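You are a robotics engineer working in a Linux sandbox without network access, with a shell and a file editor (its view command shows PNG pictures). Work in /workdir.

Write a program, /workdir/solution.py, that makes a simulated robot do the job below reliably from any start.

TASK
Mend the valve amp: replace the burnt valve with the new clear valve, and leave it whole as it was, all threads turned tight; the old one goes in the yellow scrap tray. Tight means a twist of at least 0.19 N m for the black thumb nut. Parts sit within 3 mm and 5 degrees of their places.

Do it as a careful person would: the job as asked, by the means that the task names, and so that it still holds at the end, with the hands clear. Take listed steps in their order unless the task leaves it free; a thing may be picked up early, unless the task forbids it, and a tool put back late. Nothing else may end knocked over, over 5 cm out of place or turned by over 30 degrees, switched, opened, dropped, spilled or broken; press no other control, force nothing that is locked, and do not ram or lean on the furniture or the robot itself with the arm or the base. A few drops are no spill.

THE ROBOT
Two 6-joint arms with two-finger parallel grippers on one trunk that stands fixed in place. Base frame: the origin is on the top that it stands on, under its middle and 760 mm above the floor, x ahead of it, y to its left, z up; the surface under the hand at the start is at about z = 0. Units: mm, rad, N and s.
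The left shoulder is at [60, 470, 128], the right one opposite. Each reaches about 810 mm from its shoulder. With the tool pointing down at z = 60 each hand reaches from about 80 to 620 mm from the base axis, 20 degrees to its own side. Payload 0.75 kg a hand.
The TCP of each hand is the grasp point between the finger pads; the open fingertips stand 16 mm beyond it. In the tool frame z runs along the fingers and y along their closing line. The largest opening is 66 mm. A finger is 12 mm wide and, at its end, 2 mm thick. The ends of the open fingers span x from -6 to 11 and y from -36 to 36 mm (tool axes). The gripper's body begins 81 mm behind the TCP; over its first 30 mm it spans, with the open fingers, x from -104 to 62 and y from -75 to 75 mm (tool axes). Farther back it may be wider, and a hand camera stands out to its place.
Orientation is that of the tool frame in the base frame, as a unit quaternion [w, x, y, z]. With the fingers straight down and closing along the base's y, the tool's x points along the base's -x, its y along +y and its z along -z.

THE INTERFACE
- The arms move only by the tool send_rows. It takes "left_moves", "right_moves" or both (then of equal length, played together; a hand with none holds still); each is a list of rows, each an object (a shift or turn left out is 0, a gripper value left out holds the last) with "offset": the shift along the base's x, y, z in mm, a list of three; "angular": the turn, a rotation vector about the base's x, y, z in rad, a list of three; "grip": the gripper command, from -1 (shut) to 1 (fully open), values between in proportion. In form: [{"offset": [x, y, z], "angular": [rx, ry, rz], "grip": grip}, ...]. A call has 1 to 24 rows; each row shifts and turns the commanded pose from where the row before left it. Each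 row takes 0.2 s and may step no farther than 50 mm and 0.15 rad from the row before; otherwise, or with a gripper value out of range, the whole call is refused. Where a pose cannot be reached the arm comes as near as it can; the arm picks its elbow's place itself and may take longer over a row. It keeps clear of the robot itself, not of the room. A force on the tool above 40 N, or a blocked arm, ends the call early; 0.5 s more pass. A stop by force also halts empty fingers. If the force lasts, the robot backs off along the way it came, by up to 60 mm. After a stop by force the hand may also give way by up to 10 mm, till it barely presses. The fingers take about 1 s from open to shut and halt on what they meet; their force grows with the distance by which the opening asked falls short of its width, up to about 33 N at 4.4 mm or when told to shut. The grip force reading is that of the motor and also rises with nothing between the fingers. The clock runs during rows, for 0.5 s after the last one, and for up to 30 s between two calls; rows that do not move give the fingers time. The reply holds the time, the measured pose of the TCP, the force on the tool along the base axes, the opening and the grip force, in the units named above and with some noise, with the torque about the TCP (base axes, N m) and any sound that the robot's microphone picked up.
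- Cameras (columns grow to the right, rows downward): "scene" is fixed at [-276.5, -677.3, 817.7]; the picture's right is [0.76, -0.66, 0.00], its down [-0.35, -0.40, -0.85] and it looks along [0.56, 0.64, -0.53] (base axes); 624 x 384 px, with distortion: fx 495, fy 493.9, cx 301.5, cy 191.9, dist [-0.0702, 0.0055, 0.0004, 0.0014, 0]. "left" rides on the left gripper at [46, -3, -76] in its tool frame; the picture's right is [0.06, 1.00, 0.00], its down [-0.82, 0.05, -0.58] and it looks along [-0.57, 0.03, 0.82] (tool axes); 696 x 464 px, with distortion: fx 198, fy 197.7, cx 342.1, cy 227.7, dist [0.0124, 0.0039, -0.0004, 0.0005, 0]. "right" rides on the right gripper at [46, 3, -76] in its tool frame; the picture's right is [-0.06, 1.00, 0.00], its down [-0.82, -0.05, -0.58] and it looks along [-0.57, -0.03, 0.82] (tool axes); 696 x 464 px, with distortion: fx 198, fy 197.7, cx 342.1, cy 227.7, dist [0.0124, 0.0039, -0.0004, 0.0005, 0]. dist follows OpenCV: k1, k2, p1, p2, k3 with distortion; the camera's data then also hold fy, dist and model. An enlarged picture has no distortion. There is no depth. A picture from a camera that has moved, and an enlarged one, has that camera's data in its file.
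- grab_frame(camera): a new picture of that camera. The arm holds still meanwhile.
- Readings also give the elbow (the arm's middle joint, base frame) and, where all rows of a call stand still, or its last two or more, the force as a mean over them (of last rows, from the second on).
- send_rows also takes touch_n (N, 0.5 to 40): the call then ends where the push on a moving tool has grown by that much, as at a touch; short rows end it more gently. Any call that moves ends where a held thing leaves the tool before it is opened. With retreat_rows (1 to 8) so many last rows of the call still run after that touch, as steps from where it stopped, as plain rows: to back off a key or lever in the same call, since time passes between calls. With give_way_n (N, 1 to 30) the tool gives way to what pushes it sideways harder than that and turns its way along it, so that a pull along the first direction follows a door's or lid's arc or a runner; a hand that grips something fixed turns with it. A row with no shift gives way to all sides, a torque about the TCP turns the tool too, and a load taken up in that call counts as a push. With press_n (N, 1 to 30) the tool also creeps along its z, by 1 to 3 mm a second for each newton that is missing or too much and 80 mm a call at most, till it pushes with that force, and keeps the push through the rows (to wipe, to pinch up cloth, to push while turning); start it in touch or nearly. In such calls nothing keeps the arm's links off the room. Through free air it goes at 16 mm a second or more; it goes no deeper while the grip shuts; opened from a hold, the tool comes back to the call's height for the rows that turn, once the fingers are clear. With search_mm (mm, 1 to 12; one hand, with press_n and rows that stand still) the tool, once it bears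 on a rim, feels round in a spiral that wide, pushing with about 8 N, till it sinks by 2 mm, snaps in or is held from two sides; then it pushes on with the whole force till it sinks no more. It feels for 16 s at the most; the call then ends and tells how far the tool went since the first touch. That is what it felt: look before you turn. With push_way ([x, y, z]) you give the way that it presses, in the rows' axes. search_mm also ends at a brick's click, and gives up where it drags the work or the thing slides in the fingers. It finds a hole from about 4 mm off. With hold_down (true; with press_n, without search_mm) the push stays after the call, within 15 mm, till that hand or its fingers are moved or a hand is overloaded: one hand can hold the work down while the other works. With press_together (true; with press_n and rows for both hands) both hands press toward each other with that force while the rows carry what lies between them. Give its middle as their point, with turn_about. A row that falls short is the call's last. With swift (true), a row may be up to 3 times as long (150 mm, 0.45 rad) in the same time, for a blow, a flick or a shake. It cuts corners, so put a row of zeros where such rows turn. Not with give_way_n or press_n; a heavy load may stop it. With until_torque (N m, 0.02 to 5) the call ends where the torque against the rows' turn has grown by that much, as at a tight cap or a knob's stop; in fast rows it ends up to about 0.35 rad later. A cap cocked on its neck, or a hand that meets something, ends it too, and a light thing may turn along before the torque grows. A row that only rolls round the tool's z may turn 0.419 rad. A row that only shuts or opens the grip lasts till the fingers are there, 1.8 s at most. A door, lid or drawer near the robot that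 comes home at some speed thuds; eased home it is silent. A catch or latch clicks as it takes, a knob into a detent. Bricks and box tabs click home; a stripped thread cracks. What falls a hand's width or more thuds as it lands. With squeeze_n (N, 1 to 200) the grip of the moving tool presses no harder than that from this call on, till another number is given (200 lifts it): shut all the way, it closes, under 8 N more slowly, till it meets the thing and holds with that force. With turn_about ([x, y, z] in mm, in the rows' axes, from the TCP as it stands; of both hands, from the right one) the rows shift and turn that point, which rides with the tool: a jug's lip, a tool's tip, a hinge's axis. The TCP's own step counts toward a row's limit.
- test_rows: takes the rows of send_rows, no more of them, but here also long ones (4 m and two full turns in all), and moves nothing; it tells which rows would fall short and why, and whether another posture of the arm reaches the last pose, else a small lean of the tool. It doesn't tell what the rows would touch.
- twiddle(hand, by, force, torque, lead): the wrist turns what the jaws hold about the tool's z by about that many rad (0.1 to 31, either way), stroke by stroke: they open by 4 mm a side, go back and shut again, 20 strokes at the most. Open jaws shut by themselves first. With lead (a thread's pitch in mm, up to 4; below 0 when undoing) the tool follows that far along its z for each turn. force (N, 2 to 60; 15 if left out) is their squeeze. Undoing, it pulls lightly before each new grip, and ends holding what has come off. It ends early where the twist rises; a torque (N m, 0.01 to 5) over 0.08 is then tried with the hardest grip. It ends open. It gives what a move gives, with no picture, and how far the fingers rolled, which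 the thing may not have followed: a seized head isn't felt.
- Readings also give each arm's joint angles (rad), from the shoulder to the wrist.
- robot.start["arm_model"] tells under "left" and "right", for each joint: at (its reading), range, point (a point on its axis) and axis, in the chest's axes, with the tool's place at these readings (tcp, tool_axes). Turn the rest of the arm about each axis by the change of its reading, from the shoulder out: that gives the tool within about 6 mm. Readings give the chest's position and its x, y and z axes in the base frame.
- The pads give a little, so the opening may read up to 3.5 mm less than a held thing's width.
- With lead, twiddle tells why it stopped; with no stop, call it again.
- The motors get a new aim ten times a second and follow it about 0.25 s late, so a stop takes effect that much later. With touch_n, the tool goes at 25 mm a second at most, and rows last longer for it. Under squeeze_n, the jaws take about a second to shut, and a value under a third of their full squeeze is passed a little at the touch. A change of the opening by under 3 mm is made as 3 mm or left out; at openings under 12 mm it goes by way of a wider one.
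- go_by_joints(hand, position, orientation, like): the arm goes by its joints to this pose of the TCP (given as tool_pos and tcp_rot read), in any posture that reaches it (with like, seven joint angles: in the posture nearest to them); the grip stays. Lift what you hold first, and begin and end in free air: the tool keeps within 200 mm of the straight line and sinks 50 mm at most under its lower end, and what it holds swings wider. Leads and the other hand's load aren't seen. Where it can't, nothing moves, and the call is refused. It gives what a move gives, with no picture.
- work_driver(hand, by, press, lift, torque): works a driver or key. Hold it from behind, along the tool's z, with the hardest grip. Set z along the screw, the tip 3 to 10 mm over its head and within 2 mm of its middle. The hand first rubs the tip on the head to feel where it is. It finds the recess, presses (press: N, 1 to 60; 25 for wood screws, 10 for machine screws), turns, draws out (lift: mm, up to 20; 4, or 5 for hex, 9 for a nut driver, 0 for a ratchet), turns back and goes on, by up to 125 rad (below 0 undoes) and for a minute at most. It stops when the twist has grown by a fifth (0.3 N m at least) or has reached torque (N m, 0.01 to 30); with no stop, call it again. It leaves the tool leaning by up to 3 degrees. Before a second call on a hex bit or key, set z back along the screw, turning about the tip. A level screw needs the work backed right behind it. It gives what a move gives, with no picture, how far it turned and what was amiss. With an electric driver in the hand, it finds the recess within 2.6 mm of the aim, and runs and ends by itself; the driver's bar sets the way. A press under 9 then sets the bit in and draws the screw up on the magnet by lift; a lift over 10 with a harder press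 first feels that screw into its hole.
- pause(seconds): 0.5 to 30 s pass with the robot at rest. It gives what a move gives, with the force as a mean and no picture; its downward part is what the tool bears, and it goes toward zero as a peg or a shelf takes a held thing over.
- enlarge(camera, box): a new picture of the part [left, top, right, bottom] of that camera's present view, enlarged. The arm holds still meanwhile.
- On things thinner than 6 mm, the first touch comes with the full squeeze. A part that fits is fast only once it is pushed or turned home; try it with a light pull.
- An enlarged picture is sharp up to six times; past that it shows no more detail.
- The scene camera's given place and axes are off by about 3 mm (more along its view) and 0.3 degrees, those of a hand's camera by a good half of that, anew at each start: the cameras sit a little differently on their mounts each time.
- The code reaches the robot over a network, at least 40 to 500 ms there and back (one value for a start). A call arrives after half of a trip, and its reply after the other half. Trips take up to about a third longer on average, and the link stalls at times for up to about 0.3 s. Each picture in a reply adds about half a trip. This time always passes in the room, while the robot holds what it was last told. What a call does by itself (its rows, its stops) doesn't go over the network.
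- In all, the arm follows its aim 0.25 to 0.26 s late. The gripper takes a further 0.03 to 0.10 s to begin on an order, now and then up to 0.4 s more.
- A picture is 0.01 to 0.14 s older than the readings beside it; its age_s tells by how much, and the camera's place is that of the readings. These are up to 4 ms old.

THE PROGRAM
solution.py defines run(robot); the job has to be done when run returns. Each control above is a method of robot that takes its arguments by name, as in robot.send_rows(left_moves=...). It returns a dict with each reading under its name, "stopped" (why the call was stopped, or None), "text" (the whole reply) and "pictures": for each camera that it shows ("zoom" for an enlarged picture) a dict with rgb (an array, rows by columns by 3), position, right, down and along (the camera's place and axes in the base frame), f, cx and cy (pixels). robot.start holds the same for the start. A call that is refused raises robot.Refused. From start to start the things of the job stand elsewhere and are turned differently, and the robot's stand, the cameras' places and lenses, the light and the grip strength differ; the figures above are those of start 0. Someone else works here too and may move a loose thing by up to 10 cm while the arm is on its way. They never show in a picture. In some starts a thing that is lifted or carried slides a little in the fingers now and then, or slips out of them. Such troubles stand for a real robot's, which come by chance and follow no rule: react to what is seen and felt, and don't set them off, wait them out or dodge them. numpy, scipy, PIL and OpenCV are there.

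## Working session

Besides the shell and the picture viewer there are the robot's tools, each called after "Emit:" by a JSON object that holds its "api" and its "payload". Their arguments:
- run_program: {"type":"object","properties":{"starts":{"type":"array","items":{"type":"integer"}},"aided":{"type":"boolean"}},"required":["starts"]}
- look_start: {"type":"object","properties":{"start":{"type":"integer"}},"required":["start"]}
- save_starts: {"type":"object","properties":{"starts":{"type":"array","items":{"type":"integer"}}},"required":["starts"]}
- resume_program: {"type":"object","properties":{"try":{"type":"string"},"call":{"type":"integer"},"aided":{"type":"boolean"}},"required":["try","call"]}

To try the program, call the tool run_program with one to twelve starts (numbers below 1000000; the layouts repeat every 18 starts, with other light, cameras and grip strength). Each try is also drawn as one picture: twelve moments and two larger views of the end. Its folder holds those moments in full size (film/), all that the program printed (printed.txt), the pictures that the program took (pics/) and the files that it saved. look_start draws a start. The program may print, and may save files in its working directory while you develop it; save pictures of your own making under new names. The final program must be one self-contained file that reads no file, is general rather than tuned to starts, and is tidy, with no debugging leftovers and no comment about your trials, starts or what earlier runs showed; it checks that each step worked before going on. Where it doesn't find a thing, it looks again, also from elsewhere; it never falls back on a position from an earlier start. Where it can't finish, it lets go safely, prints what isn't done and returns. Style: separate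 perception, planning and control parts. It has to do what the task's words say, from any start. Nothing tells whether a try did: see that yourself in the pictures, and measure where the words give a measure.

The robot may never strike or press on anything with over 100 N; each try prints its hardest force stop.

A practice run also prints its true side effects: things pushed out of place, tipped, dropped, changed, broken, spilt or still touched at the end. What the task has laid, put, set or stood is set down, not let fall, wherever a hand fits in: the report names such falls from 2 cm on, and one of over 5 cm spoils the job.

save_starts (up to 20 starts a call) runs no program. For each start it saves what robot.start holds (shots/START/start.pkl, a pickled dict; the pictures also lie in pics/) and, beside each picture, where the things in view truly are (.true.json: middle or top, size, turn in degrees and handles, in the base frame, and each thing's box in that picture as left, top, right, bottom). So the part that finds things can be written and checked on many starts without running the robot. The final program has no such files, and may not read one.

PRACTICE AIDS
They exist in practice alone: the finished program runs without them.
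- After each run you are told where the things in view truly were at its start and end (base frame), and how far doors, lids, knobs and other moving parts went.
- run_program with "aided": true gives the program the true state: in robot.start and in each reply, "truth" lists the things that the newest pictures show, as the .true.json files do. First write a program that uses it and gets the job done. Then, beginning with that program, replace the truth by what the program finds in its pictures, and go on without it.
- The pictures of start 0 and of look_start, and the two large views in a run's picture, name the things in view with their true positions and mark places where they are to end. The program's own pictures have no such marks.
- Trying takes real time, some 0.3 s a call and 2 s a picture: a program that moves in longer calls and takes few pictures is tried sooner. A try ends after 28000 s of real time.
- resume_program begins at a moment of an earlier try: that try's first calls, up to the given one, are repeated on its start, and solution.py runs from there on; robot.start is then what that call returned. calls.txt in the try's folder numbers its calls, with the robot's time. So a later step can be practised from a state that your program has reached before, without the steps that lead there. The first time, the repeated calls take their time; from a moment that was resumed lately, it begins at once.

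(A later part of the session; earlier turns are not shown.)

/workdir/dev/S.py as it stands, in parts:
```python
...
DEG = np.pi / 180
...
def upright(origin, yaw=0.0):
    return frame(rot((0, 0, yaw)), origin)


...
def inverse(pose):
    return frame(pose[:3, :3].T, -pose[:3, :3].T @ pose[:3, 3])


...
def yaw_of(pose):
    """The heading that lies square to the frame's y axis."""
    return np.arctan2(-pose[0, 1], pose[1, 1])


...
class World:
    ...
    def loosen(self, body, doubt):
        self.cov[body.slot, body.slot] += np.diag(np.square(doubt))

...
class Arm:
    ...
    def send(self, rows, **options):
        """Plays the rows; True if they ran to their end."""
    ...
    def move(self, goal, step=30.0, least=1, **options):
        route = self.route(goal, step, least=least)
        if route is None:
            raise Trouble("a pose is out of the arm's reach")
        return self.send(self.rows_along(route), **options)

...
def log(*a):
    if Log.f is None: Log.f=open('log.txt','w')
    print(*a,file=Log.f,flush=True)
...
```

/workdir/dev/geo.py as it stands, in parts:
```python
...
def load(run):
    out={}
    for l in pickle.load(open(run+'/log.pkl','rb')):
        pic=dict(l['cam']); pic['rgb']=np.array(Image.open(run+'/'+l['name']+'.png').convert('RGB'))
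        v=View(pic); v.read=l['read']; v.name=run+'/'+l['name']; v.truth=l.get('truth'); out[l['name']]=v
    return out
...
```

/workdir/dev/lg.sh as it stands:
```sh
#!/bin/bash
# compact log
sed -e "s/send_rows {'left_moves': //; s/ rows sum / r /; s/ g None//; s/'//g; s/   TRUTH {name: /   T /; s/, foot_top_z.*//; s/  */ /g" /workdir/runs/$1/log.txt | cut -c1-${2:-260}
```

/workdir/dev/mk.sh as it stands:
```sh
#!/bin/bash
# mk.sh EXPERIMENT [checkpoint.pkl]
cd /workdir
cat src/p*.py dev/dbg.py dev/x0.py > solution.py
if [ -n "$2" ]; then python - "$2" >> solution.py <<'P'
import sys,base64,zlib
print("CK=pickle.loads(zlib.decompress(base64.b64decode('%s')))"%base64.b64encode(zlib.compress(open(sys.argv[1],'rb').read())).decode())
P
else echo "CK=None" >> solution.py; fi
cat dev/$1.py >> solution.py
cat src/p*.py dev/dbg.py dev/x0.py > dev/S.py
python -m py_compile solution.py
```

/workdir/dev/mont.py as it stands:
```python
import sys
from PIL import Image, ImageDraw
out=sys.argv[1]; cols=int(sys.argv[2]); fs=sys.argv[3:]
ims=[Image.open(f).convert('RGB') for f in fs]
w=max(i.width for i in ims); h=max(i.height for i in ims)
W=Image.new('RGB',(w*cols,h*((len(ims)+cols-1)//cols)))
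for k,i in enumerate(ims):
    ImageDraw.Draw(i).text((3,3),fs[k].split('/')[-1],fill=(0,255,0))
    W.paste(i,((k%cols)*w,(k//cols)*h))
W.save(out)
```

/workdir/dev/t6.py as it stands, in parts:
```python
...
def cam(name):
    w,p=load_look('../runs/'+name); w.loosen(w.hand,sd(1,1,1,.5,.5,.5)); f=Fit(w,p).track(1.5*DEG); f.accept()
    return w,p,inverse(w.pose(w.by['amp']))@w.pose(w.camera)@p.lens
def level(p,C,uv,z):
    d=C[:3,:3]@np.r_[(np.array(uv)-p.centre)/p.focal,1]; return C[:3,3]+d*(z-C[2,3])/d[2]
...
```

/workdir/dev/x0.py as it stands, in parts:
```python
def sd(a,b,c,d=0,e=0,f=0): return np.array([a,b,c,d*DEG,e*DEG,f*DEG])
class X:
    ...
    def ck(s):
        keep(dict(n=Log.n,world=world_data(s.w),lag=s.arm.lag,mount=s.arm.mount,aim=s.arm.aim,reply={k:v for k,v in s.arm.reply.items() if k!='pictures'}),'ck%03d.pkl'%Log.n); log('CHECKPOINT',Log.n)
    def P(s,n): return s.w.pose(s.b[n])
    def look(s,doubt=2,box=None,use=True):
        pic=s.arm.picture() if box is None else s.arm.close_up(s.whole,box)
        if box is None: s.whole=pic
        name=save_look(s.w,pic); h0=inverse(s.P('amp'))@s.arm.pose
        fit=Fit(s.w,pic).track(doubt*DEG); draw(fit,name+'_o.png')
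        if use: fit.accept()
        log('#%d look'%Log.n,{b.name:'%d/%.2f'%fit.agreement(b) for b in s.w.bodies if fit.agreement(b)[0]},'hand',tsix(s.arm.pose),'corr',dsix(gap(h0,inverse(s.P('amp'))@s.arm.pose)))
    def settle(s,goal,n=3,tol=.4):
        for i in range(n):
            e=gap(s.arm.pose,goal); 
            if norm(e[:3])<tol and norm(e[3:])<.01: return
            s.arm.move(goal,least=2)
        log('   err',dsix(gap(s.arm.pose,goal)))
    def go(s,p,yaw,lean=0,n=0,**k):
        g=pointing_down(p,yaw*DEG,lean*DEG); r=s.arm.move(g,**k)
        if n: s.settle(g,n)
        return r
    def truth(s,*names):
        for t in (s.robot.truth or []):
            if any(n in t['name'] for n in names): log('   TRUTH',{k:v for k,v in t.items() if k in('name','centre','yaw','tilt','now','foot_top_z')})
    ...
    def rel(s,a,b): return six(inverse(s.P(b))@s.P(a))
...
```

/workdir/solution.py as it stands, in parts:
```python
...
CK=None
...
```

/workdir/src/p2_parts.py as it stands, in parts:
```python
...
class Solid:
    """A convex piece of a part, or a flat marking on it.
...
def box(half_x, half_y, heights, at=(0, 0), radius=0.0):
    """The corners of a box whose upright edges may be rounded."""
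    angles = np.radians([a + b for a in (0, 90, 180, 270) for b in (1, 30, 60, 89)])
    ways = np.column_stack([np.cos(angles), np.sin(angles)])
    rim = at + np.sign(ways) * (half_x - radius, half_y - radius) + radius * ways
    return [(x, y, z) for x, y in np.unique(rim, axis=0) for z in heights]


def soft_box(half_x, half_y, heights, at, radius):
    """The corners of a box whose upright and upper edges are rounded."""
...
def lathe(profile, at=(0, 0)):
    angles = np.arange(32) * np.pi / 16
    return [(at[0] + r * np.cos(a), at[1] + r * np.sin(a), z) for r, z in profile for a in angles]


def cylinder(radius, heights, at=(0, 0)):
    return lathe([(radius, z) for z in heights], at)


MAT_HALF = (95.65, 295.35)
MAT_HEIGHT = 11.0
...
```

```bash
cd /workdir; ls runs; ls runs/015_start0 | head -80; ls shots | head -30; cat dev/ba.py; cat dev/t6.py; nproc; free -g
```

```text
002_start12
003_start0
004_start0
005_start1
006_start2
006_start3
006_start4
007_start5
007_start6
008_start5
008_start6
009_start0
010_start0
010_start7
011_start0
012_start0
013_start0
014_start0
015_start0
L242.pkl
L242.png
L242_o.png
L246.pkl
L246.png
L246_o.png
L248.pkl
L248.png
L248_o.png
L250.pkl
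L250.png
L250_o.png
L251.pkl
L251.png
L251_o.png
L255.pkl
L255.png
L255_o.png
L258.pkl
L258.png
L258_o.png
L260.pkl
L260.png
L260_o.png
L262.pkl
L262.png
L262_o.png
L264.pkl
L264.png
L264_o.png
L266.pkl
L266.png
L266_o.png
L270.pkl
L270.png
L270_o.png
L273.pkl
L273.png
L273_o.png
L275.pkl
L275.png
L275_o.png
L276.pkl
L276.png
L276_o.png
L279.pkl
L279.png
L279_o.png
L281.pkl
L281.png
L281_o.png
L282.pkl
L282.png
L282_o.png
L285.pkl
L285.png
L285_o.png
L286.pkl
L286.png
L286_o.png
L290.pkl
L290.png
L290_o.png
L292.pkl
L292.png
L292_o.png
L293.pkl
L293.png
L293_o.png
L295.pkl
L295.png
L295_o.png
L297.pkl
L297.png
L297_o.png
L298.pkl
L298.png
L298_o.png
S243a.png
S244b.png
0
1
10
11
12
13
14
15
16
17
2
3
4
5
6
7
8
9
import S, glob, sys, json, os
from S import *
from scipy.spatial import cKDTree
P0=dict(mhx=95.65,mhy=295.35,bx=-45.,by=-185.,bh=24.4,bz=13.5,chx=70.,chy=115.,cz=48.,cb=4.,cr=3.,tx=35.,ty=55.,thx=22.,thy=30.,tz=110.,khx=26.,khy=19.,kz=116.,kr=5.,
 sr=17.,sz=63.,hr=4.6,pr=9.15,prr=1.1,por=5.5,poz=139.5,st=2.1,ghx=24.,ghy=106.,gt=1.5,fl=80.,ghr=4.,sl=15.95,sw=1.95,nr=12.2,vr=16.,vb=14.,gr=14.7,vz=54.,v1=11.,v1z=63.5,v2=3.,
 yhx=50.,yhy=55.,y0=0.,y1=22.,yr=6.)
if os.path.exists('ba.json'): P0.update(json.load(open('ba.json')))
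def shapes(p):
    g=type('p',(),p)
    return dict(
 board=[Solid(box(g.mhx,g.mhy,[0]),"blue",60),Solid(box(g.bh,g.bh,[0,g.bz],(g.bx,g.by)),"warm",15)],
 amp=[Solid(soft_box(g.chx,g.chy,[g.cb,g.cz],(0,0),g.cr),"red",60),
   *(Solid(box(g.thx,g.thy,[48,g.tz],(g.tx,y),1),"dark",6) for y in(-g.ty,g.ty)),
   *(Solid(soft_box(g.khx,g.khy,[48,g.kz],(g.tx,y),g.kr),"dark",6) for y in(-g.ty,g.ty)),
   Solid(box(7,100,[14,34],(-77,0))),
   *(Solid(cylinder(g.sr,[48,g.sz],at)) for at in SOCKETS),
   *(Solid(cylinder(g.sr,[g.sz],at),"light",5) for at in SOCKETS),
   *(Solid(cylinder(g.hr,[g.sz],at),"dark",3) for at in SOCKETS),
   *(Solid(cylinder(g.por,[48,g.poz],at),"any",3) for at in STUDS),
   *(Solid(cylinder(3,[g.poz,151.5],at)) for at in STUDS),
   *(Solid(cylinder(g.st,[153],at),"light",1.5) for at in STUDS)],
 guard=[Solid(box(g.ghx,g.ghy,[-g.gt,0]),"any",8),Solid(box(g.ghx,g.fl,[-13,-g.gt])),*(Solid(box(g.sl,g.sw,[0],(0,9*i)),"dark",2.5) for i in range(-7,8))],
 nut=[Solid(cylinder(g.nr,[0,12]),"dark",8)],
 valve=[Solid(cylinder(g.vr,[0,g.vb]),"dark",5),Solid(lathe([(g.gr,g.vb),(g.gr,g.vz),(g.v1,g.v1z),(g.v2,68)]),"any",4)],
 tray=[Solid(box(g.yhx,g.yhy,[g.y0,g.y1],radius=g.yr),"yellow",40)])
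def setsh(w,sh):
    for b in w.bodies:
        if b.solids: b.solids=sh[b.name.rstrip('012')]
def prep(name,sh):
    w,p=load_look(name); setsh(w,sh); by=w.by
    H=w.pose(w.hand); A=w.pose(by['amp'])
    keepc=w.cov.copy(); w.cov[:]=0
    w.put(by['board'],None,A,np.zeros(6)); w.put(by['amp'],by['board'],np.eye(4),np.zeros(6)); w.put(by['tray'],by['board'],shift(44,-232,0),np.zeros(6) if int(name[-3:])<260 else sd(1,1,0,0,0,1))
    w.loosen(w.hand,sd(2,2,2,1,1,1))
    for n in('guard','nut0','nut1','valve0','valve1','valve2'):
        b=by[n]
        if b.parent is by['amp'] or (n=='valve2' and b.parent is by['board']): w.state[b.slot]=0 if n[0]=='v' else w.state[b.slot]*[n=='guard',n=='guard',n!='guard',0,0,n=='guard']
        if b.parent is w.hand: w.loosen(b,sd(1,1,1,1,1,1))
        elif n=='guard': w.loosen(b,sd(1,1,0,0,0,.5) if b.parent is by['amp'] else sd(2,2,2,0,0,1))
        elif n[0]=='n': w.loosen(b,sd(0,0,2) if b.parent is by['amp'] else sd(3,3,2))
        elif n=='valve2': w.loosen(b,sd(.5,.5,0))
    return w,p
names=sorted(n[:-4] for r in('009','012','014','015') for n in glob.glob('../runs/%s_start0/L???.pkl'%r))
names=[n for n in names if not(100<int(n[-3:])<166 or 229<int(n[-3:])<239 or 253<int(n[-3:])<268)]
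if __name__=='__main__':
  p=dict(P0); keys=list(p)
  for it in range(int(sys.argv[1])):
    sh=shapes(p); sh2=[shapes({**p,k:p[k]+.02}) for k in keys]
    dep={(n,i):[j for j,s2 in enumerate(sh2) if s2[n][i].points.shape!=s.points.shape or abs(s2[n][i].points-s.points).max()>0] for n in sh for i,s in enumerate(sh[n])}
    A=np.zeros((len(keys),)*2); b=np.zeros(len(keys)); stat={}
    for name in names:
        w,pic=prep(name,sh); f=Fit(w,pic).track(1.2*DEG); f.match(6 if it==0 else 3); 
        f.state=f.state; lay=w.layout(f.state); toc=inverse(lay[w.camera][0]@pic.lens)
        R=[];Js=[];Jp=[];W=[]
        for e in f.edges:
            r,J,noise=f.misfit(e,lay); n=e.body.name.rstrip('012'); i=sh[n].index(e.solid); D=np.zeros((len(r),len(keys))); tv=toc@lay[e.body][0]
            uv=pic.project(apply(tv,e.points))
            for j in dep[n,i]:
                o=f.outline(sh2[j][n][i],tv)
                if not o or not len(o[0]): continue
                d,k=cKDTree(o[1]).query(uv); D[:,j]=np.where(d<.5,np.sum((o[1][k]-uv)*e.normals,1)/.02,0)
            s=stat.setdefault((n,i),[]); s+=list((e.found&(abs(r)<2*noise)))
            R.append(r); Js.append(J); Jp.append(D); W.append(e.found/(1+(r/noise/(2 if it==0 else 1))**2)/noise**2)
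        if not R: continue
        R,Js,Jp,W=map(np.concatenate,(R,Js,Jp,W)); R=R-Js@(f.state-w.state)
        C=np.linalg.solve(np.eye(len(w.state))+w.cov@(Js.T@(Js*W[:,None])),w.cov); B=Js.T@(Jp*W[:,None])
        A+=Jp.T@(Jp*W[:,None])-B.T@C@B; b-=Jp.T@(W*R)-B.T@C@(Js.T@(W*R))
        if it==int(sys.argv[1])-1: draw(f,'../v/b%s.png'%name[-3:])
    x=np.linalg.solve(A+np.eye(len(A))*5,b)
    for k,d in zip(keys,x): p[k]=float(p[k]+np.clip(1.3*d,-3,3))
    print(' '.join('%s=%.2f'%kv for kv in p.items())); json.dump(p,open('ba.json','w'))
  print({'%s%d'%k:'%d/%.2f'%(len(v),np.mean(v)) for k,v in stat.items() if k[0]!='guard' or k[1]<3})
from S import *
from scipy.optimize import least_squares
def cam(name):
    w,p=load_look('../runs/'+name); w.loosen(w.hand,sd(1,1,1,.5,.5,.5)); f=Fit(w,p).track(1.5*DEG); f.accept()
    return w,p,inverse(w.pose(w.by['amp']))@w.pose(w.camera)@p.lens
def level(p,C,uv,z):
    d=C[:3,:3]@np.r_[(np.array(uv)-p.centre)/p.focal,1]; return C[:3,3]+d*(z-C[2,3])/d[2]
if __name__=='__main__':
    w,p,C=cam('014_start0/L215')
    im=Image.fromarray(p.rgb.astype(np.uint8)).crop((40,160,680,400)).resize((1920,720),Image.BICUBIC); im.save('../v/a.png')
    w,p,C=cam('015_start0/L276')
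    for n,uv in dict(l=(246,342),r=(448,345),hl=(319,346),hr=(374,347),p1=(350,288),p2=(388,310),p3=(400,352),p4=(381,391),p5=(343,405),p7=(293,345)).items(): print(n,level(p,C,uv,63)-(-25,-36,0))
2
               total        used        free      shared  buff/cache   available
Mem:               3           0           3           0           0           3
Swap:              0           0           0
```

View /workdir/start0/pics/000_scene.png

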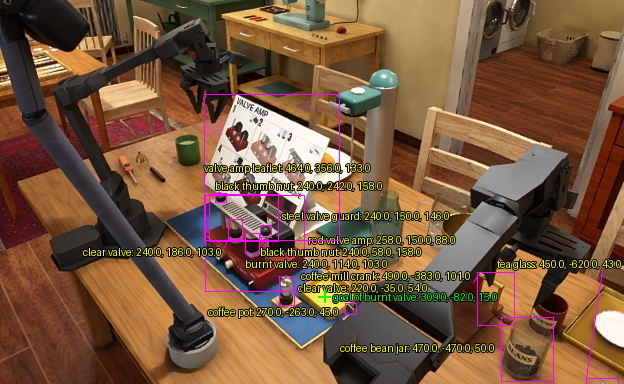

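View /workdir/runs/014_start0/L215.png

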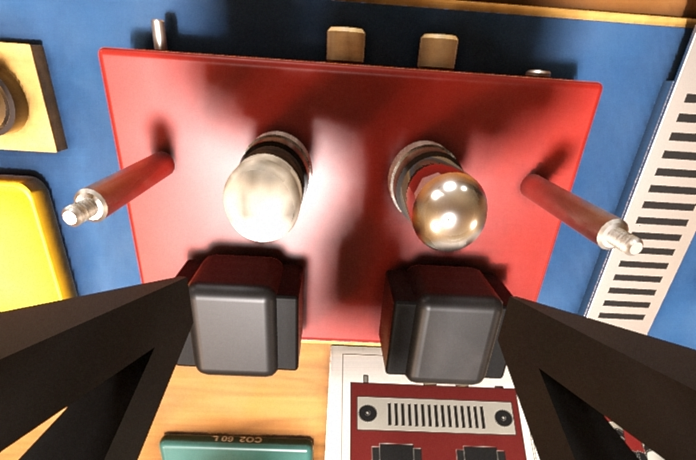

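```bash
cd /workdir/dev; cat > t7.py <<'E'
from t6 import *
w,p,C=cam('014_start0/L215')
print(C[:3,3])
im=Image.fromarray(p.rgb.astype(np.uint8)).crop((150,230,550,400)).resize((1600,680),Image.BICUBIC); im.save('../v/a.png')
for z in (50,105,110,115,119):
  print(z,[level(p,C,uv,z)[:2].round(1) for uv in [(191,286),(276,290),(275,376),(198,373),(305,262),(299,369),(387,268),(381,372)]])
E
python t7.py; python mont.py ../v/m.png 2 ../runs/015_start0/L273.png ../runs/015_start0/L275.png ../runs/014_start0/L212.png ../runs/015_start0/L298.png 2>&1 | tail -1; ls ../runs/014_start0/L???.png
```

```text
[-69.15 -11.24 309.82]
50 [array([ 38.6, -86.5]), array([ 38.5, -38.3]), array([ 97.1, -40.2]), array([ 97.1, -89.2]), array([ 21.3, -21.9]), array([ 91. , -24.8]), array([22.3, 24. ]), array([90.8, 27.9])]
105 [array([ 15.8, -70.5]), array([ 15.7, -32.6]), array([ 61.9, -34. ]), array([ 61.9, -72.7]), array([  2.2, -19.7]), array([ 57.1, -21.9]), array([ 3. , 16.5]), array([56.9, 19.6])]
110 [array([ 13.7, -69.1]), array([ 13.7, -32.1]), array([ 58.7, -33.5]), array([ 58.7, -71.2]), array([  0.4, -19.5]), array([ 54. , -21.6]), array([ 1.2, 15.8]), array([53.8, 18.8])]
115 [array([ 11.6, -67.7]), array([ 11.6, -31.5]), array([ 55.5, -32.9]), array([ 55.5, -69.7]), array([ -1.3, -19.3]), array([ 51. , -21.4]), array([-0.6, 15.2]), array([50.8, 18.1])]
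119 [array([ 10. , -66.5]), array([  9.9, -31.1]), array([ 52.9, -32.5]), array([ 53. , -68.5]), array([ -2.7, -19.1]), array([ 48.5, -21.2]), array([-2. , 14.6]), array([48.3, 17.5])]
FileNotFoundError: [Errno 2] No such file or directory: '../runs/014_start0/L212.png'
../runs/014_start0/L170.png
../runs/014_start0/L173.png
../runs/014_start0/L177.png
../runs/014_start0/L179.png
../runs/014_start0/L181.png
../runs/014_start0/L184.png
../runs/014_start0/L188.png
../runs/014_start0/L189.png
../runs/014_start0/L191.png
../runs/014_start0/L195.png
../runs/014_start0/L197.png
../runs/014_start0/L199.png
../runs/014_start0/L201.png
../runs/014_start0/L204.png
../runs/014_start0/L206.png
../runs/014_start0/L208.png
../runs/014_start0/L211.png
../runs/014_start0/L214.png
../runs/014_start0/L215.png
../runs/014_start0/L217.png
../runs/014_start0/L218.png
../runs/014_start0/L222.png
../runs/014_start0/L226.png
../runs/014_start0/L228.png
../runs/014_start0/L231.png
../runs/014_start0/L233.png
../runs/014_start0/L235.png
../runs/014_start0/L237.png
../runs/014_start0/L239.png
```

View /workdir/v/a.png

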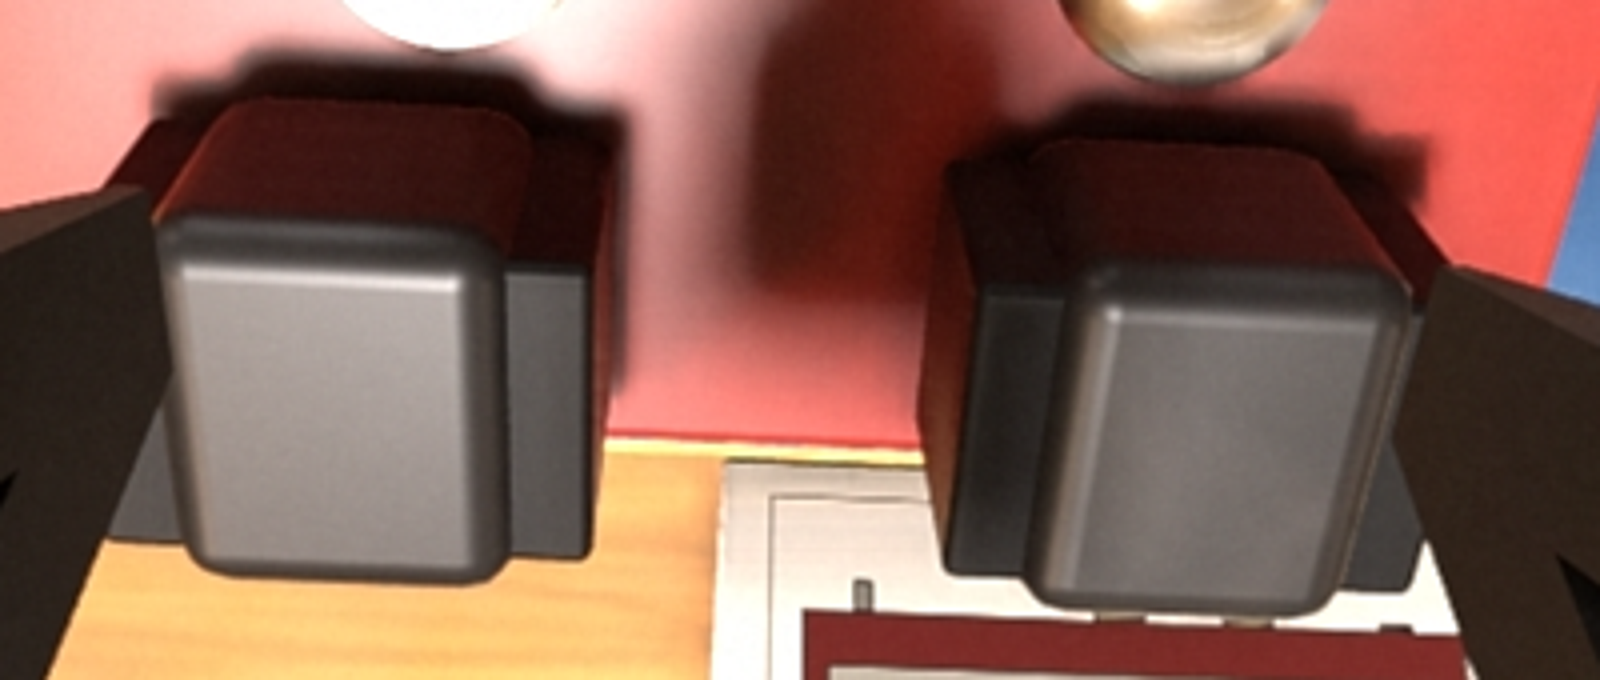

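```bash
cd /workdir/dev; cat > t7.py <<'E'
from t6 import *
w,p,C=cam('014_start0/L215')
f=lambda u,v:(150+(u+.5)/4-.5,230+(v+.5)/4-.5)
print('base',[level(p,C,f(*uv),50)[:2].round(1) for uv in [(615,148),(155,120),(950,165),(350,100),(1180,142),(1370,175)]])
for z in (95,100,105,110,115,119):
  print(z,'core',[level(p,C,f(*uv),z)[:2].round(1) for uv in [(593,265),(590,557),(980,288),(947,575),(1410,590)]],'cap',[level(p,C,f(*uv),z)[:2].round(1) for uv in [(330,583),(503,400),(170,400),(1180,612),(1050,450),(1375,450)]])
E
python t7.py
```

```text
base [array([ 24. , -22.8]), array([ 23.3, -86. ]), array([24. , 24.2]), array([ 19.1, -59.1]), array([19. , 56.1]), array([22.3, 83.9])]
95 core [array([ 22.3, -23.2]), array([ 63.3, -23.4]), array([22.9, 23.5]), array([63.8, 24.1]), array([63.2, 86.7])] cap [array([ 69. , -57.8]), array([ 40.8, -34.4]), array([ 42.9, -75.7]), array([68.2, 56.3]), array([44.4, 35.1]), array([42.4, 76.8])]
100 core [array([ 20.2, -23. ]), array([ 60.2, -23.1]), array([20.7, 22.6]), array([60.7, 23.2]), array([60.1, 84.4])] cap [array([ 65.7, -56.8]), array([ 38.2, -33.8]), array([ 40.2, -74.2]), array([65. , 54.7]), array([41.8, 34. ]), array([39.8, 74.8])]
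105 core [array([ 18. , -22.7]), array([ 57.1, -22.9]), array([18.6, 21.8]), array([57.6, 22.4]), array([57. , 82.2])] cap [array([ 62.5, -55.7]), array([ 35.7, -33.3]), array([ 37.6, -72.7]), array([61.8, 53.2]), array([39.1, 33. ]), array([37.2, 72.7])]
110 core [array([ 15.9, -22.4]), array([ 54. , -22.6]), array([16.4, 21. ]), array([54.5, 21.6]), array([53.9, 79.9])] cap [array([ 59.3, -54.6]), array([ 33.1, -32.7]), array([ 35. , -71.2]), array([58.6, 51.6]), array([36.5, 31.9]), array([34.6, 70.7])]
115 core [array([ 13.8, -22.1]), array([ 50.9, -22.3]), array([14.3, 20.2]), array([51.4, 20.8]), array([50.9, 77.6])] cap [array([ 56.1, -53.5]), array([ 30.6, -32.2]), array([ 32.4, -69.7]), array([55.4, 50. ]), array([33.9, 30.8]), array([32. , 68.6])]
119 core [array([ 12.1, -21.9]), array([ 48.5, -22.1]), array([12.6, 19.6]), array([48.9, 20.1]), array([48.4, 75.8])] cap [array([ 53.5, -52.6]), array([ 28.5, -31.8]), array([ 30.3, -68.5]), array([52.8, 48.8]), array([31.7, 29.9]), array([29.9, 67. ])]
```

```bash
cd /workdir/dev; python - <<'E'
import json
p=json.load(open('ba.json')); p.update(tx=43.,ty=55.,thx=20.,thy=31.5,tz=95.,khx=24.5,khy=20.5,kz=101.,kr=5.)
json.dump(p,open('ba.json','w'))
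E
time python ba.py 3
```

```text
mhx=95.41 mhy=295.20 bx=-44.72 by=-185.08 bh=23.91 bz=14.12 chx=69.93 chy=114.66 cz=50.55 cb=7.70 cr=2.97 tx=42.97 ty=54.88 thx=20.59 thy=31.65 tz=95.23 khx=25.02 khy=21.67 kz=100.90 kr=6.75 sr=17.27 sz=61.35 hr=4.62 pr=9.15 prr=1.10 por=5.44 poz=135.76 st=2.06 ghx=23.91 ghy=105.86 gt=2.30 fl=80.00 ghr=4.00 sl=15.94 sw=1.97 nr=12.35 vr=15.79 vb=17.13 gr=14.47 vz=56.03 v1=12.56 v1z=62.97 v2=3.00 yhx=48.83 yhy=52.96 y0=0.81 y1=19.26 yr=2.66
mhx=95.39 mhy=295.12 bx=-44.73 by=-185.03 bh=23.90 bz=14.13 chx=69.95 chy=114.74 cz=50.47 cb=7.78 cr=3.10 tx=42.95 ty=54.90 thx=20.54 thy=31.61 tz=95.16 khx=24.96 khy=21.71 kz=100.79 kr=6.80 sr=17.22 sz=61.33 hr=4.63 pr=9.15 prr=1.10 por=5.43 poz=135.81 st=2.06 ghx=23.88 ghy=105.80 gt=2.46 fl=80.00 ghr=4.00 sl=15.91 sw=1.94 nr=12.32 vr=15.81 vb=17.32 gr=14.47 vz=56.05 v1=12.52 v1z=63.00 v2=3.00 yhx=48.79 yhy=52.93 y0=0.83 y1=19.28 yr=2.54
mhx=95.38 mhy=295.08 bx=-44.76 by=-184.98 bh=23.88 bz=14.25 chx=69.96 chy=114.76 cz=50.42 cb=7.83 cr=3.14 tx=42.95 ty=54.91 thx=20.54 thy=31.61 tz=95.12 khx=24.90 khy=21.71 kz=100.70 kr=6.69 sr=17.23 sz=61.42 hr=4.43 pr=9.15 prr=1.10 por=5.42 poz=135.86 st=2.05 ghx=23.88 ghy=105.77 gt=2.59 fl=80.00 ghr=4.00 sl=15.92 sw=1.94 nr=12.30 vr=15.81 vb=17.38 gr=14.46 vz=56.07 v1=12.52 v1z=62.97 v2=3.00 yhx=48.76 yhy=52.93 y0=0.84 y1=19.29 yr=2.44
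{'board0': '2474/0.93', 'board1': '767/0.86', 'amp0': '2900/0.90', 'amp1': '708/0.90', 'amp2': '692/0.94', 'amp3': '593/0.46', 'amp4': '666/0.60', 'guard0': '3258/0.90', 'nut0': '1263/0.75', 'tray0': '1325/0.79', 'amp13': '714/0.93', 'amp17': '123/0.89', 'guard2': '172/0.99', 'valve0': '980/0.64', 'valve1': '2197/0.72', 'amp8': '297/0.61', 'amp9': '182/0.36', 'amp16': '24/0.83', 'amp12': '516/0.94', 'amp10': '37/0.92'}
real	0m54.492s
user	1m29.389s
sys	0m0.329s
```

```bash
cd /workdir; python - <<'E'
s=open('src/p2_parts.py').read()
i=s.index('MAT_HALF =')
s=s[:i]+'''MAT_HALF = (95.4, 295.1)
MAT_HEIGHT = 11.0
BLOCK_AT = (-44.8, -185.0)
BLOCK_HEIGHT = 14.1
CHASSIS_HEIGHT = 50.3
STUDS = ((-25.0, -92.0), (-25.0, 92.0))
STUD_HEIGHT = 153.0
SOCKETS = ((-25.0, -36.0), (-25.0, 36.0))
SOCKET_HEIGHT = 62.5
GUARD_HEIGHT = 141.0
GUARD_DEPTH = 13.0
NUT_RADIUS = 12.3
NUT_HEIGHT = 12.0
VALVE_RADIUS = 15.8
VALVE_HEIGHT = 68.0
PIN_LENGTH = 11.0
TRAY_HALF = (49.0, 53.2)
TRAY_FLOOR = 4.0
TRAY_HEIGHT = 22.0

BOARD = [Solid(box(*MAT_HALF, [0]), "blue", 60),
         Solid(box(23.9, 23.9, [0, BLOCK_HEIGHT], BLOCK_AT), "warm", 15)]
AMP = [Solid(soft_box(69.95, 114.75, [7.7, CHASSIS_HEIGHT], (0, 0), 3), "red", 60),
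       Solid(box(7, 100, [14, 34], (-77, 0))),
       *(Solid(box(20.5, 31.6, [CHASSIS_HEIGHT, 95.1], (43, y), 1), "dark", 4) for y in (-55, 55)),
       *(Solid(soft_box(25, 21.7, [CHASSIS_HEIGHT, 101], (43, y), 6)) for y in (-55, 55)),
       *(Solid(cylinder(17.1, [CHASSIS_HEIGHT, SOCKET_HEIGHT], at)) for at in SOCKETS),
       *(Solid(cylinder(17.1, [SOCKET_HEIGHT], at), "light", 4) for at in SOCKETS),
       *(Solid(cylinder(4.6, [SOCKET_HEIGHT], at), "dark", 2.5) for at in SOCKETS),
       *(Solid(cylinder(5.4, [CHASSIS_HEIGHT, GUARD_HEIGHT - 3], at), "any", 3) for at in STUDS),
       *(Solid(cylinder(3, [GUARD_HEIGHT - 3, STUD_HEIGHT - 1.5], at)) for at in STUDS),
       *(Solid(cylinder(2.05, [STUD_HEIGHT], at), "light", 1.5) for at in STUDS)]
GUARD = [Solid(box(23.9, 105.85, [-2.2, 0]), "any", 8),
         Solid(box(23.9, 80, [-GUARD_DEPTH, -2.2])),
         *(Solid(box(15.92, 1.94, [0], (0, 9 * i)), "dark", 2.5) for i in range(-7, 8))]
NUT = [Solid(cylinder(NUT_RADIUS, [0, NUT_HEIGHT]), "dark", 8)]
VALVE = [Solid(cylinder(VALVE_RADIUS, [0, 17.4]), "dark", 4),
         Solid(lathe([(14.45, 17.4), (14.45, 56), (12.5, 63), (3, VALVE_HEIGHT)]), "any", 4)]
TRAY = [Solid(box(*TRAY_HALF, [1, 19.3], radius=4), "yellow", 40)]
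'''
open('src/p2_parts.py','w').write(s)
E
cd dev; python mont.py ../v/m.png 2 ../runs/015_start0/L297.png ../runs/015_start0/L298.png ../runs/015_start0/L275.png ../runs/015_start0/L276.png; bash lg.sh 015_start0 | tail -22
```

```text
#286 look {board: 110/0.37, amp: 27/1.00, tray: 27/0.11} hand [219.25 -33.16 120.56 0.13 0.2 -44.92] corr [0. 0. 0. 0. 0. 0.]
#287 6 r [ 1.4 1.3 -52.9]} t 681.2 p [218.9, -31.1, 82.7] F [0.7, -1.1, 1.7] T [0.05, 0.02, -0.04] op 44.8 0.1 
#288 2 r [ 0.3 -4.4 0.6]} t 682.4 p [218.1, -31.9, 79.7] F [-0.9, 4.1, 0.2] T [0.09, 0.0, -0.08] op 44.8 0.1 
#289 2 r [ 1.6 -0.2 -0.9]} t 683.6 p [219.3, -31.6, 77.6] F [-3.2, 7.0, -1.4] T [-0.07, 0.0, -0.01] op 44.8 0.0 
 err [-0.32 -0.84 1.24 -0.07 -0.15 -0.32]
#290 look {board: 58/0.67, amp: 39/0.90, tray: 51/0.76} hand [219.98 -32.22 77.43 -0.28 -0.21 -44.82] corr [-0.43 -0.07 0.38 -0.36 -0.35 -0.14]
CHECKPOINT 290
#291 1 r [0 0 0] g -1.0, squeeze_n: 200} t 685.6 p [219.7, -31.9, 77.4] F [-0.9, 3.9, 2.1] T [0.0, 0.12, -0.06] op 27.4 33.1 
#292 look {board: 52/0.67, amp: 39/0.90, tray: 29/0.72} hand [220.3 -32.4 77.17 0.04 -0.25 -44.81] corr [-0.14 0.12 -0.06 -0.06 -0.03 -0.03]
#293 look {board: 109/0.40, amp: 5/1.00, tray: 8/0.00} hand [220.3 -32.4 77.17 0.04 -0.25 -44.81] corr [0. 0. 0. 0. 0. 0.]
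 T clear valve, centre: [240.0, 186.0, 103.0], yaw: -90.0, tilt: 0
 T clear valve, centre: [220.0, -35.0, 54.0], yaw: -88.0, tilt: 0
#294 7 r [ 0.1 -0.6 30.6]} t 689.1 p [220.0, -32.3, 92.3] F [0.3, 0.4, -2.0] T [-0.06, 0.01, -0.09] op 27.4 32.9 
#295 look {board: 50/0.64, amp: 39/0.90, tray: 26/0.77} hand [220.66 -32.6 92. 0.36 -0.24 -44.7 ] corr [-0.11 0.18 -0.06 -0.02 -0.06 0.01]
 T clear valve, centre: [240.0, 186.0, 103.0], yaw: -90.0, tilt: 0
 T clear valve, centre: [221.0, -35.0, 68.0], yaw: -88.0, tilt: 0
#296 2 r [-0.3 0.6 40. ]} t 690.9 p [220.7, -33.8, 135.1] F [-0.9, 0.0, -2.9] T [-0.03, -0.01, -0.01] op 27.4 33.3 
#297 look {board: 50/1.00, amp: 36/1.00, tray: 21/0.10} hand [221.51 -34.08 134.97 0.57 0.01 -44.49] corr [-0.1 0.1 0.17 -0.01 -0.01 0.06]
#298 look {board: 96/0.57, amp: 24/1.00, tray: 11/0.45} hand [221.51 -34.08 134.97 0.57 0.01 -44.49] corr [0. 0. 0. 0. 0. 0.]
 T clear valve, centre: [240.0, 186.0, 103.0], yaw: -90.0, tilt: 0
 T clear valve, centre: [222.0, -37.0, 112.0], yaw: -88.0, tilt: 0
CHECKPOINT 299
```

View /workdir/v/m.png

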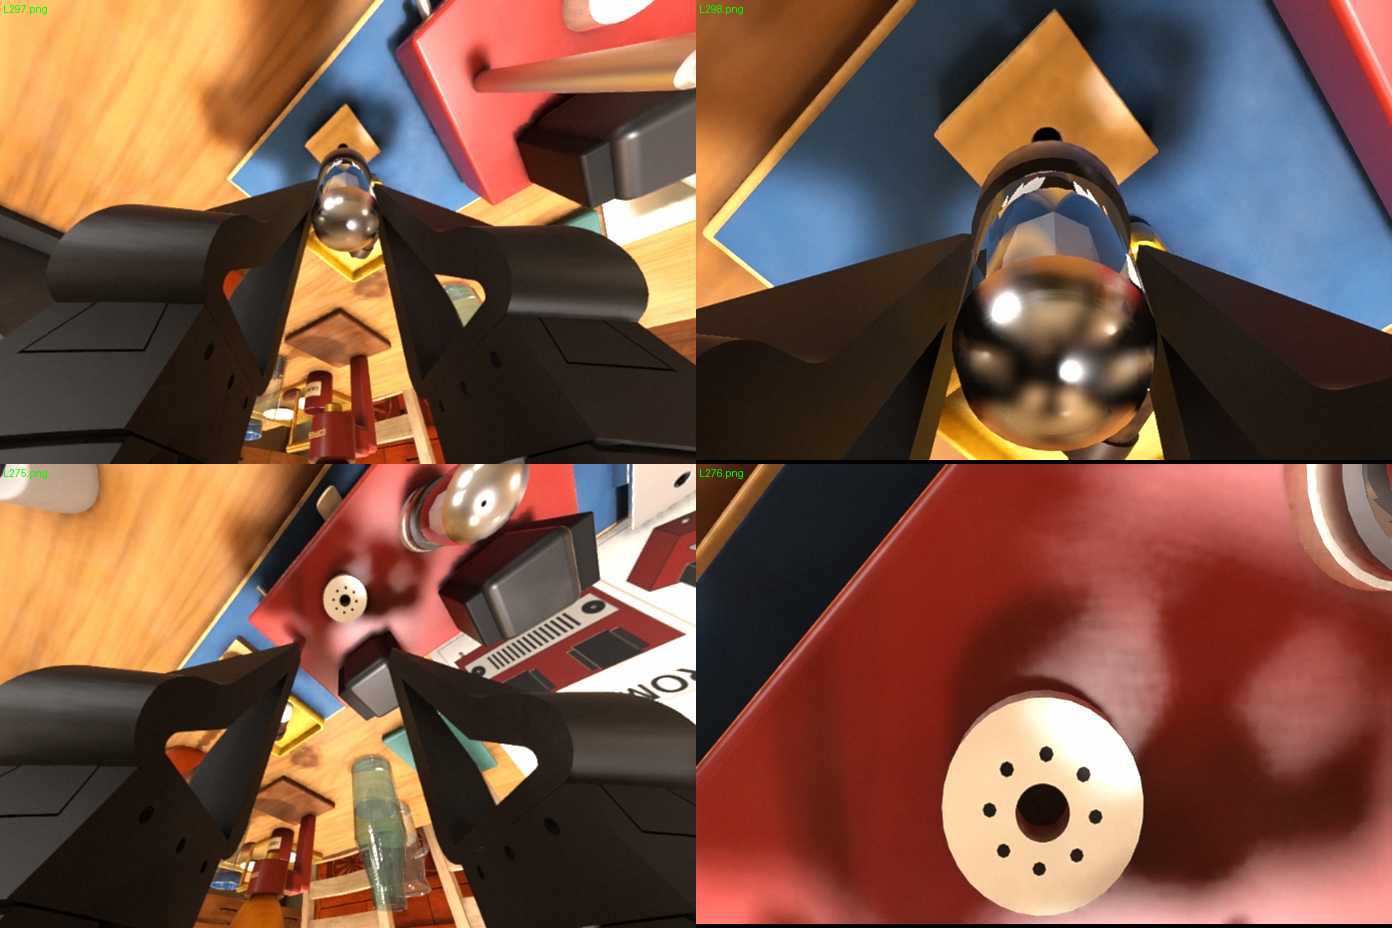

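```bash
cd /workdir; cat >> dev/x0.py <<'E'
    def hold(s,n,T): return T@inverse(s.P(n))@s.arm.pose
    def bring(s,n,par,seat,k=3,**o):
        g=s.hold(n,s.P(par)@seat); s.arm.move(g,**o)
        if k: s.settle(g,k)
E
cat > dev/x7.py <<'E'
def run(robot):
    x=X(robot,CK); a=x.arm; w=x.w; b=x.b
    w.loosen(b['valve2'],sd(1,1,1,1,1,0)); x.look(1.5); x.look(1,box=x.Z); log('in hand',x.rel('valve2','hand'))
    x.go((220,-35,235),-45); x.look(2); x.go((240,114,235),-45); x.look(2)
    yaw=yaw_of(inverse(x.P('amp'))@x.P('valve2')); log('yaw',yaw/DEG)
    S=lambda dz,dx=0,dy=0: upright((SOCKETS[0][0]+dx,SOCKETS[0][1]+dy,SOCKET_HEIGHT+dz),yaw)
    x.bring('valve2','amp',S(50),1); x.look(2); x.look(1,box=(226,66,458,221)); log('rel',x.rel('valve2','amp'))
    x.bring('valve2','amp',S(17),2,step=8); x.look(1); x.look(1,box=(226,66,458,221)); log('rel',x.rel('valve2','amp'),x.rel('valve2','hand')); x.truth('clear')
    x.bring('valve2','amp',S(15),2,step=8); x.look(1); log('rel',x.rel('valve2','amp')); x.ck()
    for dz in(9,5,1):
        x.bring('valve2','amp',S(dz),0,step=1.5,touch_n=8); x.look(1); log('rel',x.rel('valve2','amp')); x.truth('clear','red')
    for p in(8,14,20,27):
        a.send([{}]*10,press_n=p); x.look(1); log('rel',x.rel('valve2','amp'),x.rel('valve2','hand')); x.truth('clear','red')
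    x.ck()
    for i in range(3):
        a.send([{'offset':[0,0,2]}]*4); log('rel',x.rel('valve2','amp')); x.truth('clear')
E
bash dev/mk.sh x7 runs/015_start0/ck299.pkl
```

```text
(no output)
```

Emit:
{"api": "resume_program", "payload": {"try": "015_start0", "call": 299, "aided": true}}

```text
start 0: the program crashed; ended at 694 s after 2 calls; force stops 0; side effects: amp valve new is still touched; picture: runs/016_start0/film.png
truly, at the start (base frame, mm): red valve amp middle [258.0, 150.0, 88.0], turned -90.0 degrees; steel valve guard middle [240.0, 150.0, 146.0], turned -90.0 degrees; clear valve middle [240.0, 186.0, 103.0], turned -90.0 degrees; clear valve middle [220.0, -35.0, 54.0], turned -90.0 degrees; black thumb nut middle [240.0, 242.0, 158.0], turned -90.0 degrees; black thumb nut middle [240.0, 58.0, 158.0], turned -90.0 degrees; burnt valve middle [240.0, 114.0, 103.0], turned -90.0 degrees; amp scrap top [309.0, -82.0, 15.0], turned -90.0 degrees; music box lid middle [268.0, -630.0, 80.0], turned to -0.0 degrees (shut 0.0, open 100.0); coffee mill crank middle [490.0, -383.0, 101.0], turned to 0.0 degrees (shut 0.0, open 360.0); valve amp leaflet middle [464.0, 356.0, 133.0], turned -90.0 degrees; coffee bean jar middle [470.0, -470.0, 50.0], turned -90.0 degrees; music box crank middle [280.0, -657.0, 40.0], turned to 0.0 degrees (shut 0.0, open 360.0); music box middle [270.0, -630.0, 38.0], turned -90.0 degrees; coffee pot middle [270.0, -263.0, 45.0], turned 90.0 degrees; tea glass middle [450.0, -620.0, 43.0], turned 90.0 degrees
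truly, at the end (base frame, mm): red valve amp middle [258.0, 150.0, 88.0], turned -90.0 degrees; steel valve guard middle [262.0, 344.0, 18.0], turned 0.0 degrees; clear valve middle [240.0, 186.0, 103.0], turned -90.0 degrees; clear valve middle [222.0, -37.0, 112.0], turned -88.0 degrees; black thumb nut middle [297.0, 409.0, 17.0], turned -94.0 degrees; black thumb nut middle [237.0, 409.0, 17.0], turned 96.0 degrees; burnt valve middle [304.0, -71.0, 30.0], turned -158.0 degrees; amp scrap top [309.0, -82.0, 15.0], turned -90.0 degrees; yellow scrap tray middle [309.0, -82.0, 22.0], turned -90.0 degrees; repair work board middle [265.0, 150.0, 13.0], turned -90.0 degrees; coffee pot middle [270.0, -263.0, 45.0], turned 90.0 degrees; music box lid middle [268.0, -630.0, 80.0], turned to -0.0 degrees (shut 0.0, open 100.0); soda bottle middle [520.0, -60.0, 98.0], turned 90.0 degrees; coffee mill crank middle [490.0, -383.0, 101.0], turned to 0.0 degrees (shut 0.0, open 360.0); coffee bean jar middle [470.0, -470.0, 50.0], turned -90.0 degrees; music box crank middle [280.0, -657.0, 40.0], turned to 0.0 degrees (shut 0.0, open 360.0)
truly, parts that move: music box lid turns from 0 (shut) to 100 (open) degrees: -0 at the start, -0 to -0 on the way, -0 at the end; coffee mill crank turns from 0 (shut) to 360 (open) degrees: 0 at the start, 0 to 0 on the way, 0 at the end; music box crank turns from 0 (shut) to 360 (open) degrees: 0 at the start, 0 to 0 on the way, 0 at the end; soda stand head slides from 0 (shut) to 150 (open) mm: 0 at the start, 0 to 0 on the way, 0 at the end; soda siphon stand gas button slides from 0 (shut) to 6 (open) mm: -0 at the start, -0 to -0 on the way, -0 at the end
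Traceback (most recent call last):
  File "solution.py", line 733, in run
    x.go((220,-35,235),-45); x.look(2); x.go((240,114,235),-45); x.look(2)
    ~~~~^^^^^^^^^^^^^^^^^^^
  File "solution.py", line 712, in go
    g=pointing_down(p,yaw*DEG,lean*DEG); r=s.arm.move(g,**k)
                                           ~~~~~~~~~~^^^^^^^
  File "solution.py", line 600, in move
    raise Trouble("a pose is out of the arm's reach")
<run_path>.Trouble: a pose is out of the arm's reach
```

```bash
cd /workdir; sed -i 's/x.go((220,-35,235),-45); x.look(2); x.go((240,114,235),-45)/x.go((205,-15,215),-45); x.look(2); x.go((205,60,235),-45); x.go((240,114,235),-45)/' dev/x7.py; bash dev/mk.sh x7 runs/015_start0/ck299.pkl
```

```text
(no output)
```

Emit:
{"api": "resume_program", "payload": {"try": "015_start0", "call": 299, "aided": true}}

```text
start 0: the program ran to its end; ended at 740 s after 37 calls; force stops 0; side effects: amp valve new is still touched; picture: runs/017_start0/film.png
truly, at the start (base frame, mm): red valve amp middle [258.0, 150.0, 88.0], turned -90.0 degrees; steel valve guard middle [240.0, 150.0, 146.0], turned -90.0 degrees; clear valve middle [240.0, 186.0, 103.0], turned -90.0 degrees; clear valve middle [220.0, -35.0, 54.0], turned -90.0 degrees; black thumb nut middle [240.0, 242.0, 158.0], turned -90.0 degrees; black thumb nut middle [240.0, 58.0, 158.0], turned -90.0 degrees; burnt valve middle [240.0, 114.0, 103.0], turned -90.0 degrees; amp scrap top [309.0, -82.0, 15.0], turned -90.0 degrees; music box lid middle [268.0, -630.0, 80.0], turned to -0.0 degrees (shut 0.0, open 100.0); coffee mill crank middle [490.0, -383.0, 101.0], turned to 0.0 degrees (shut 0.0, open 360.0); valve amp leaflet middle [464.0, 356.0, 133.0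], turned -90.0 degrees; coffee bean jar middle [470.0, -470.0, 50.0], turned -90.0 degrees; music box crank middle [280.0, -657.0, 40.0], turned to 0.0 degrees (shut 0.0, open 360.0); music box middle [270.0, -630.0, 38.0], turned -90.0 degrees; coffee pot middle [270.0, -263.0, 45.0], turned 90.0 degrees; tea glass middle [450.0, -620.0, 43.0], turned 90.0 degrees
truly, at the end (base frame, mm): red valve amp middle [258.0, 150.0, 88.0], turned -90.0 degrees; steel valve guard middle [262.0, 343.0, 18.0], turned 0.0 degrees; clear valve middle [240.0, 186.0, 103.0], turned -90.0 degrees; clear valve middle [240.0, 114.0, 104.0], turned -87.0 degrees; black thumb nut middle [297.0, 409.0, 17.0], turned -94.0 degrees; black thumb nut middle [237.0, 409.0, 17.0], turned 96.0 degrees; burnt valve middle [304.0, -71.0, 30.0], turned -158.0 degrees; amp scrap top [309.0, -83.0, 15.0], turned -90.0 degrees; repair work board middle [265.0, 150.0, 13.0], turned -90.0 degrees; yellow scrap tray middle [309.0, -83.0, 22.0], turned -90.0 degrees; music box lid middle [268.0, -630.0, 80.0], turned to -0.0 degrees (shut 0.0, open 100.0); coffee mill crank middle [490.0, -383.0, 101.0], turned to 0.0 degrees (shut 0.0, open 360.0); valve amp leaflet middle [464.0, 356.0, 133.0], turned -90.0 degrees; coffee bean jar middle [470.0, -470.0, 50.0], turned -90.0 degrees; soda bottle middle [520.0, -60.0, 98.0], turned 90.0 degrees; music box crank middle [280.0, -657.0, 40.0], turned to 0.0 degrees (shut 0.0, open 360.0)
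truly, parts that move: music box lid turns from 0 (shut) to 100 (open) degrees: -0 at the start, -0 to -0 on the way, -0 at the end; coffee mill crank turns from 0 (shut) to 360 (open) degrees: 0 at the start, 0 to 0 on the way, 0 at the end; music box crank turns from 0 (shut) to 360 (open) degrees: 0 at the start, 0 to 0 on the way, 0 at the end; soda stand head slides from 0 (shut) to 150 (open) mm: 0 at the start, 0 to 0 on the way, 0 at the end
```

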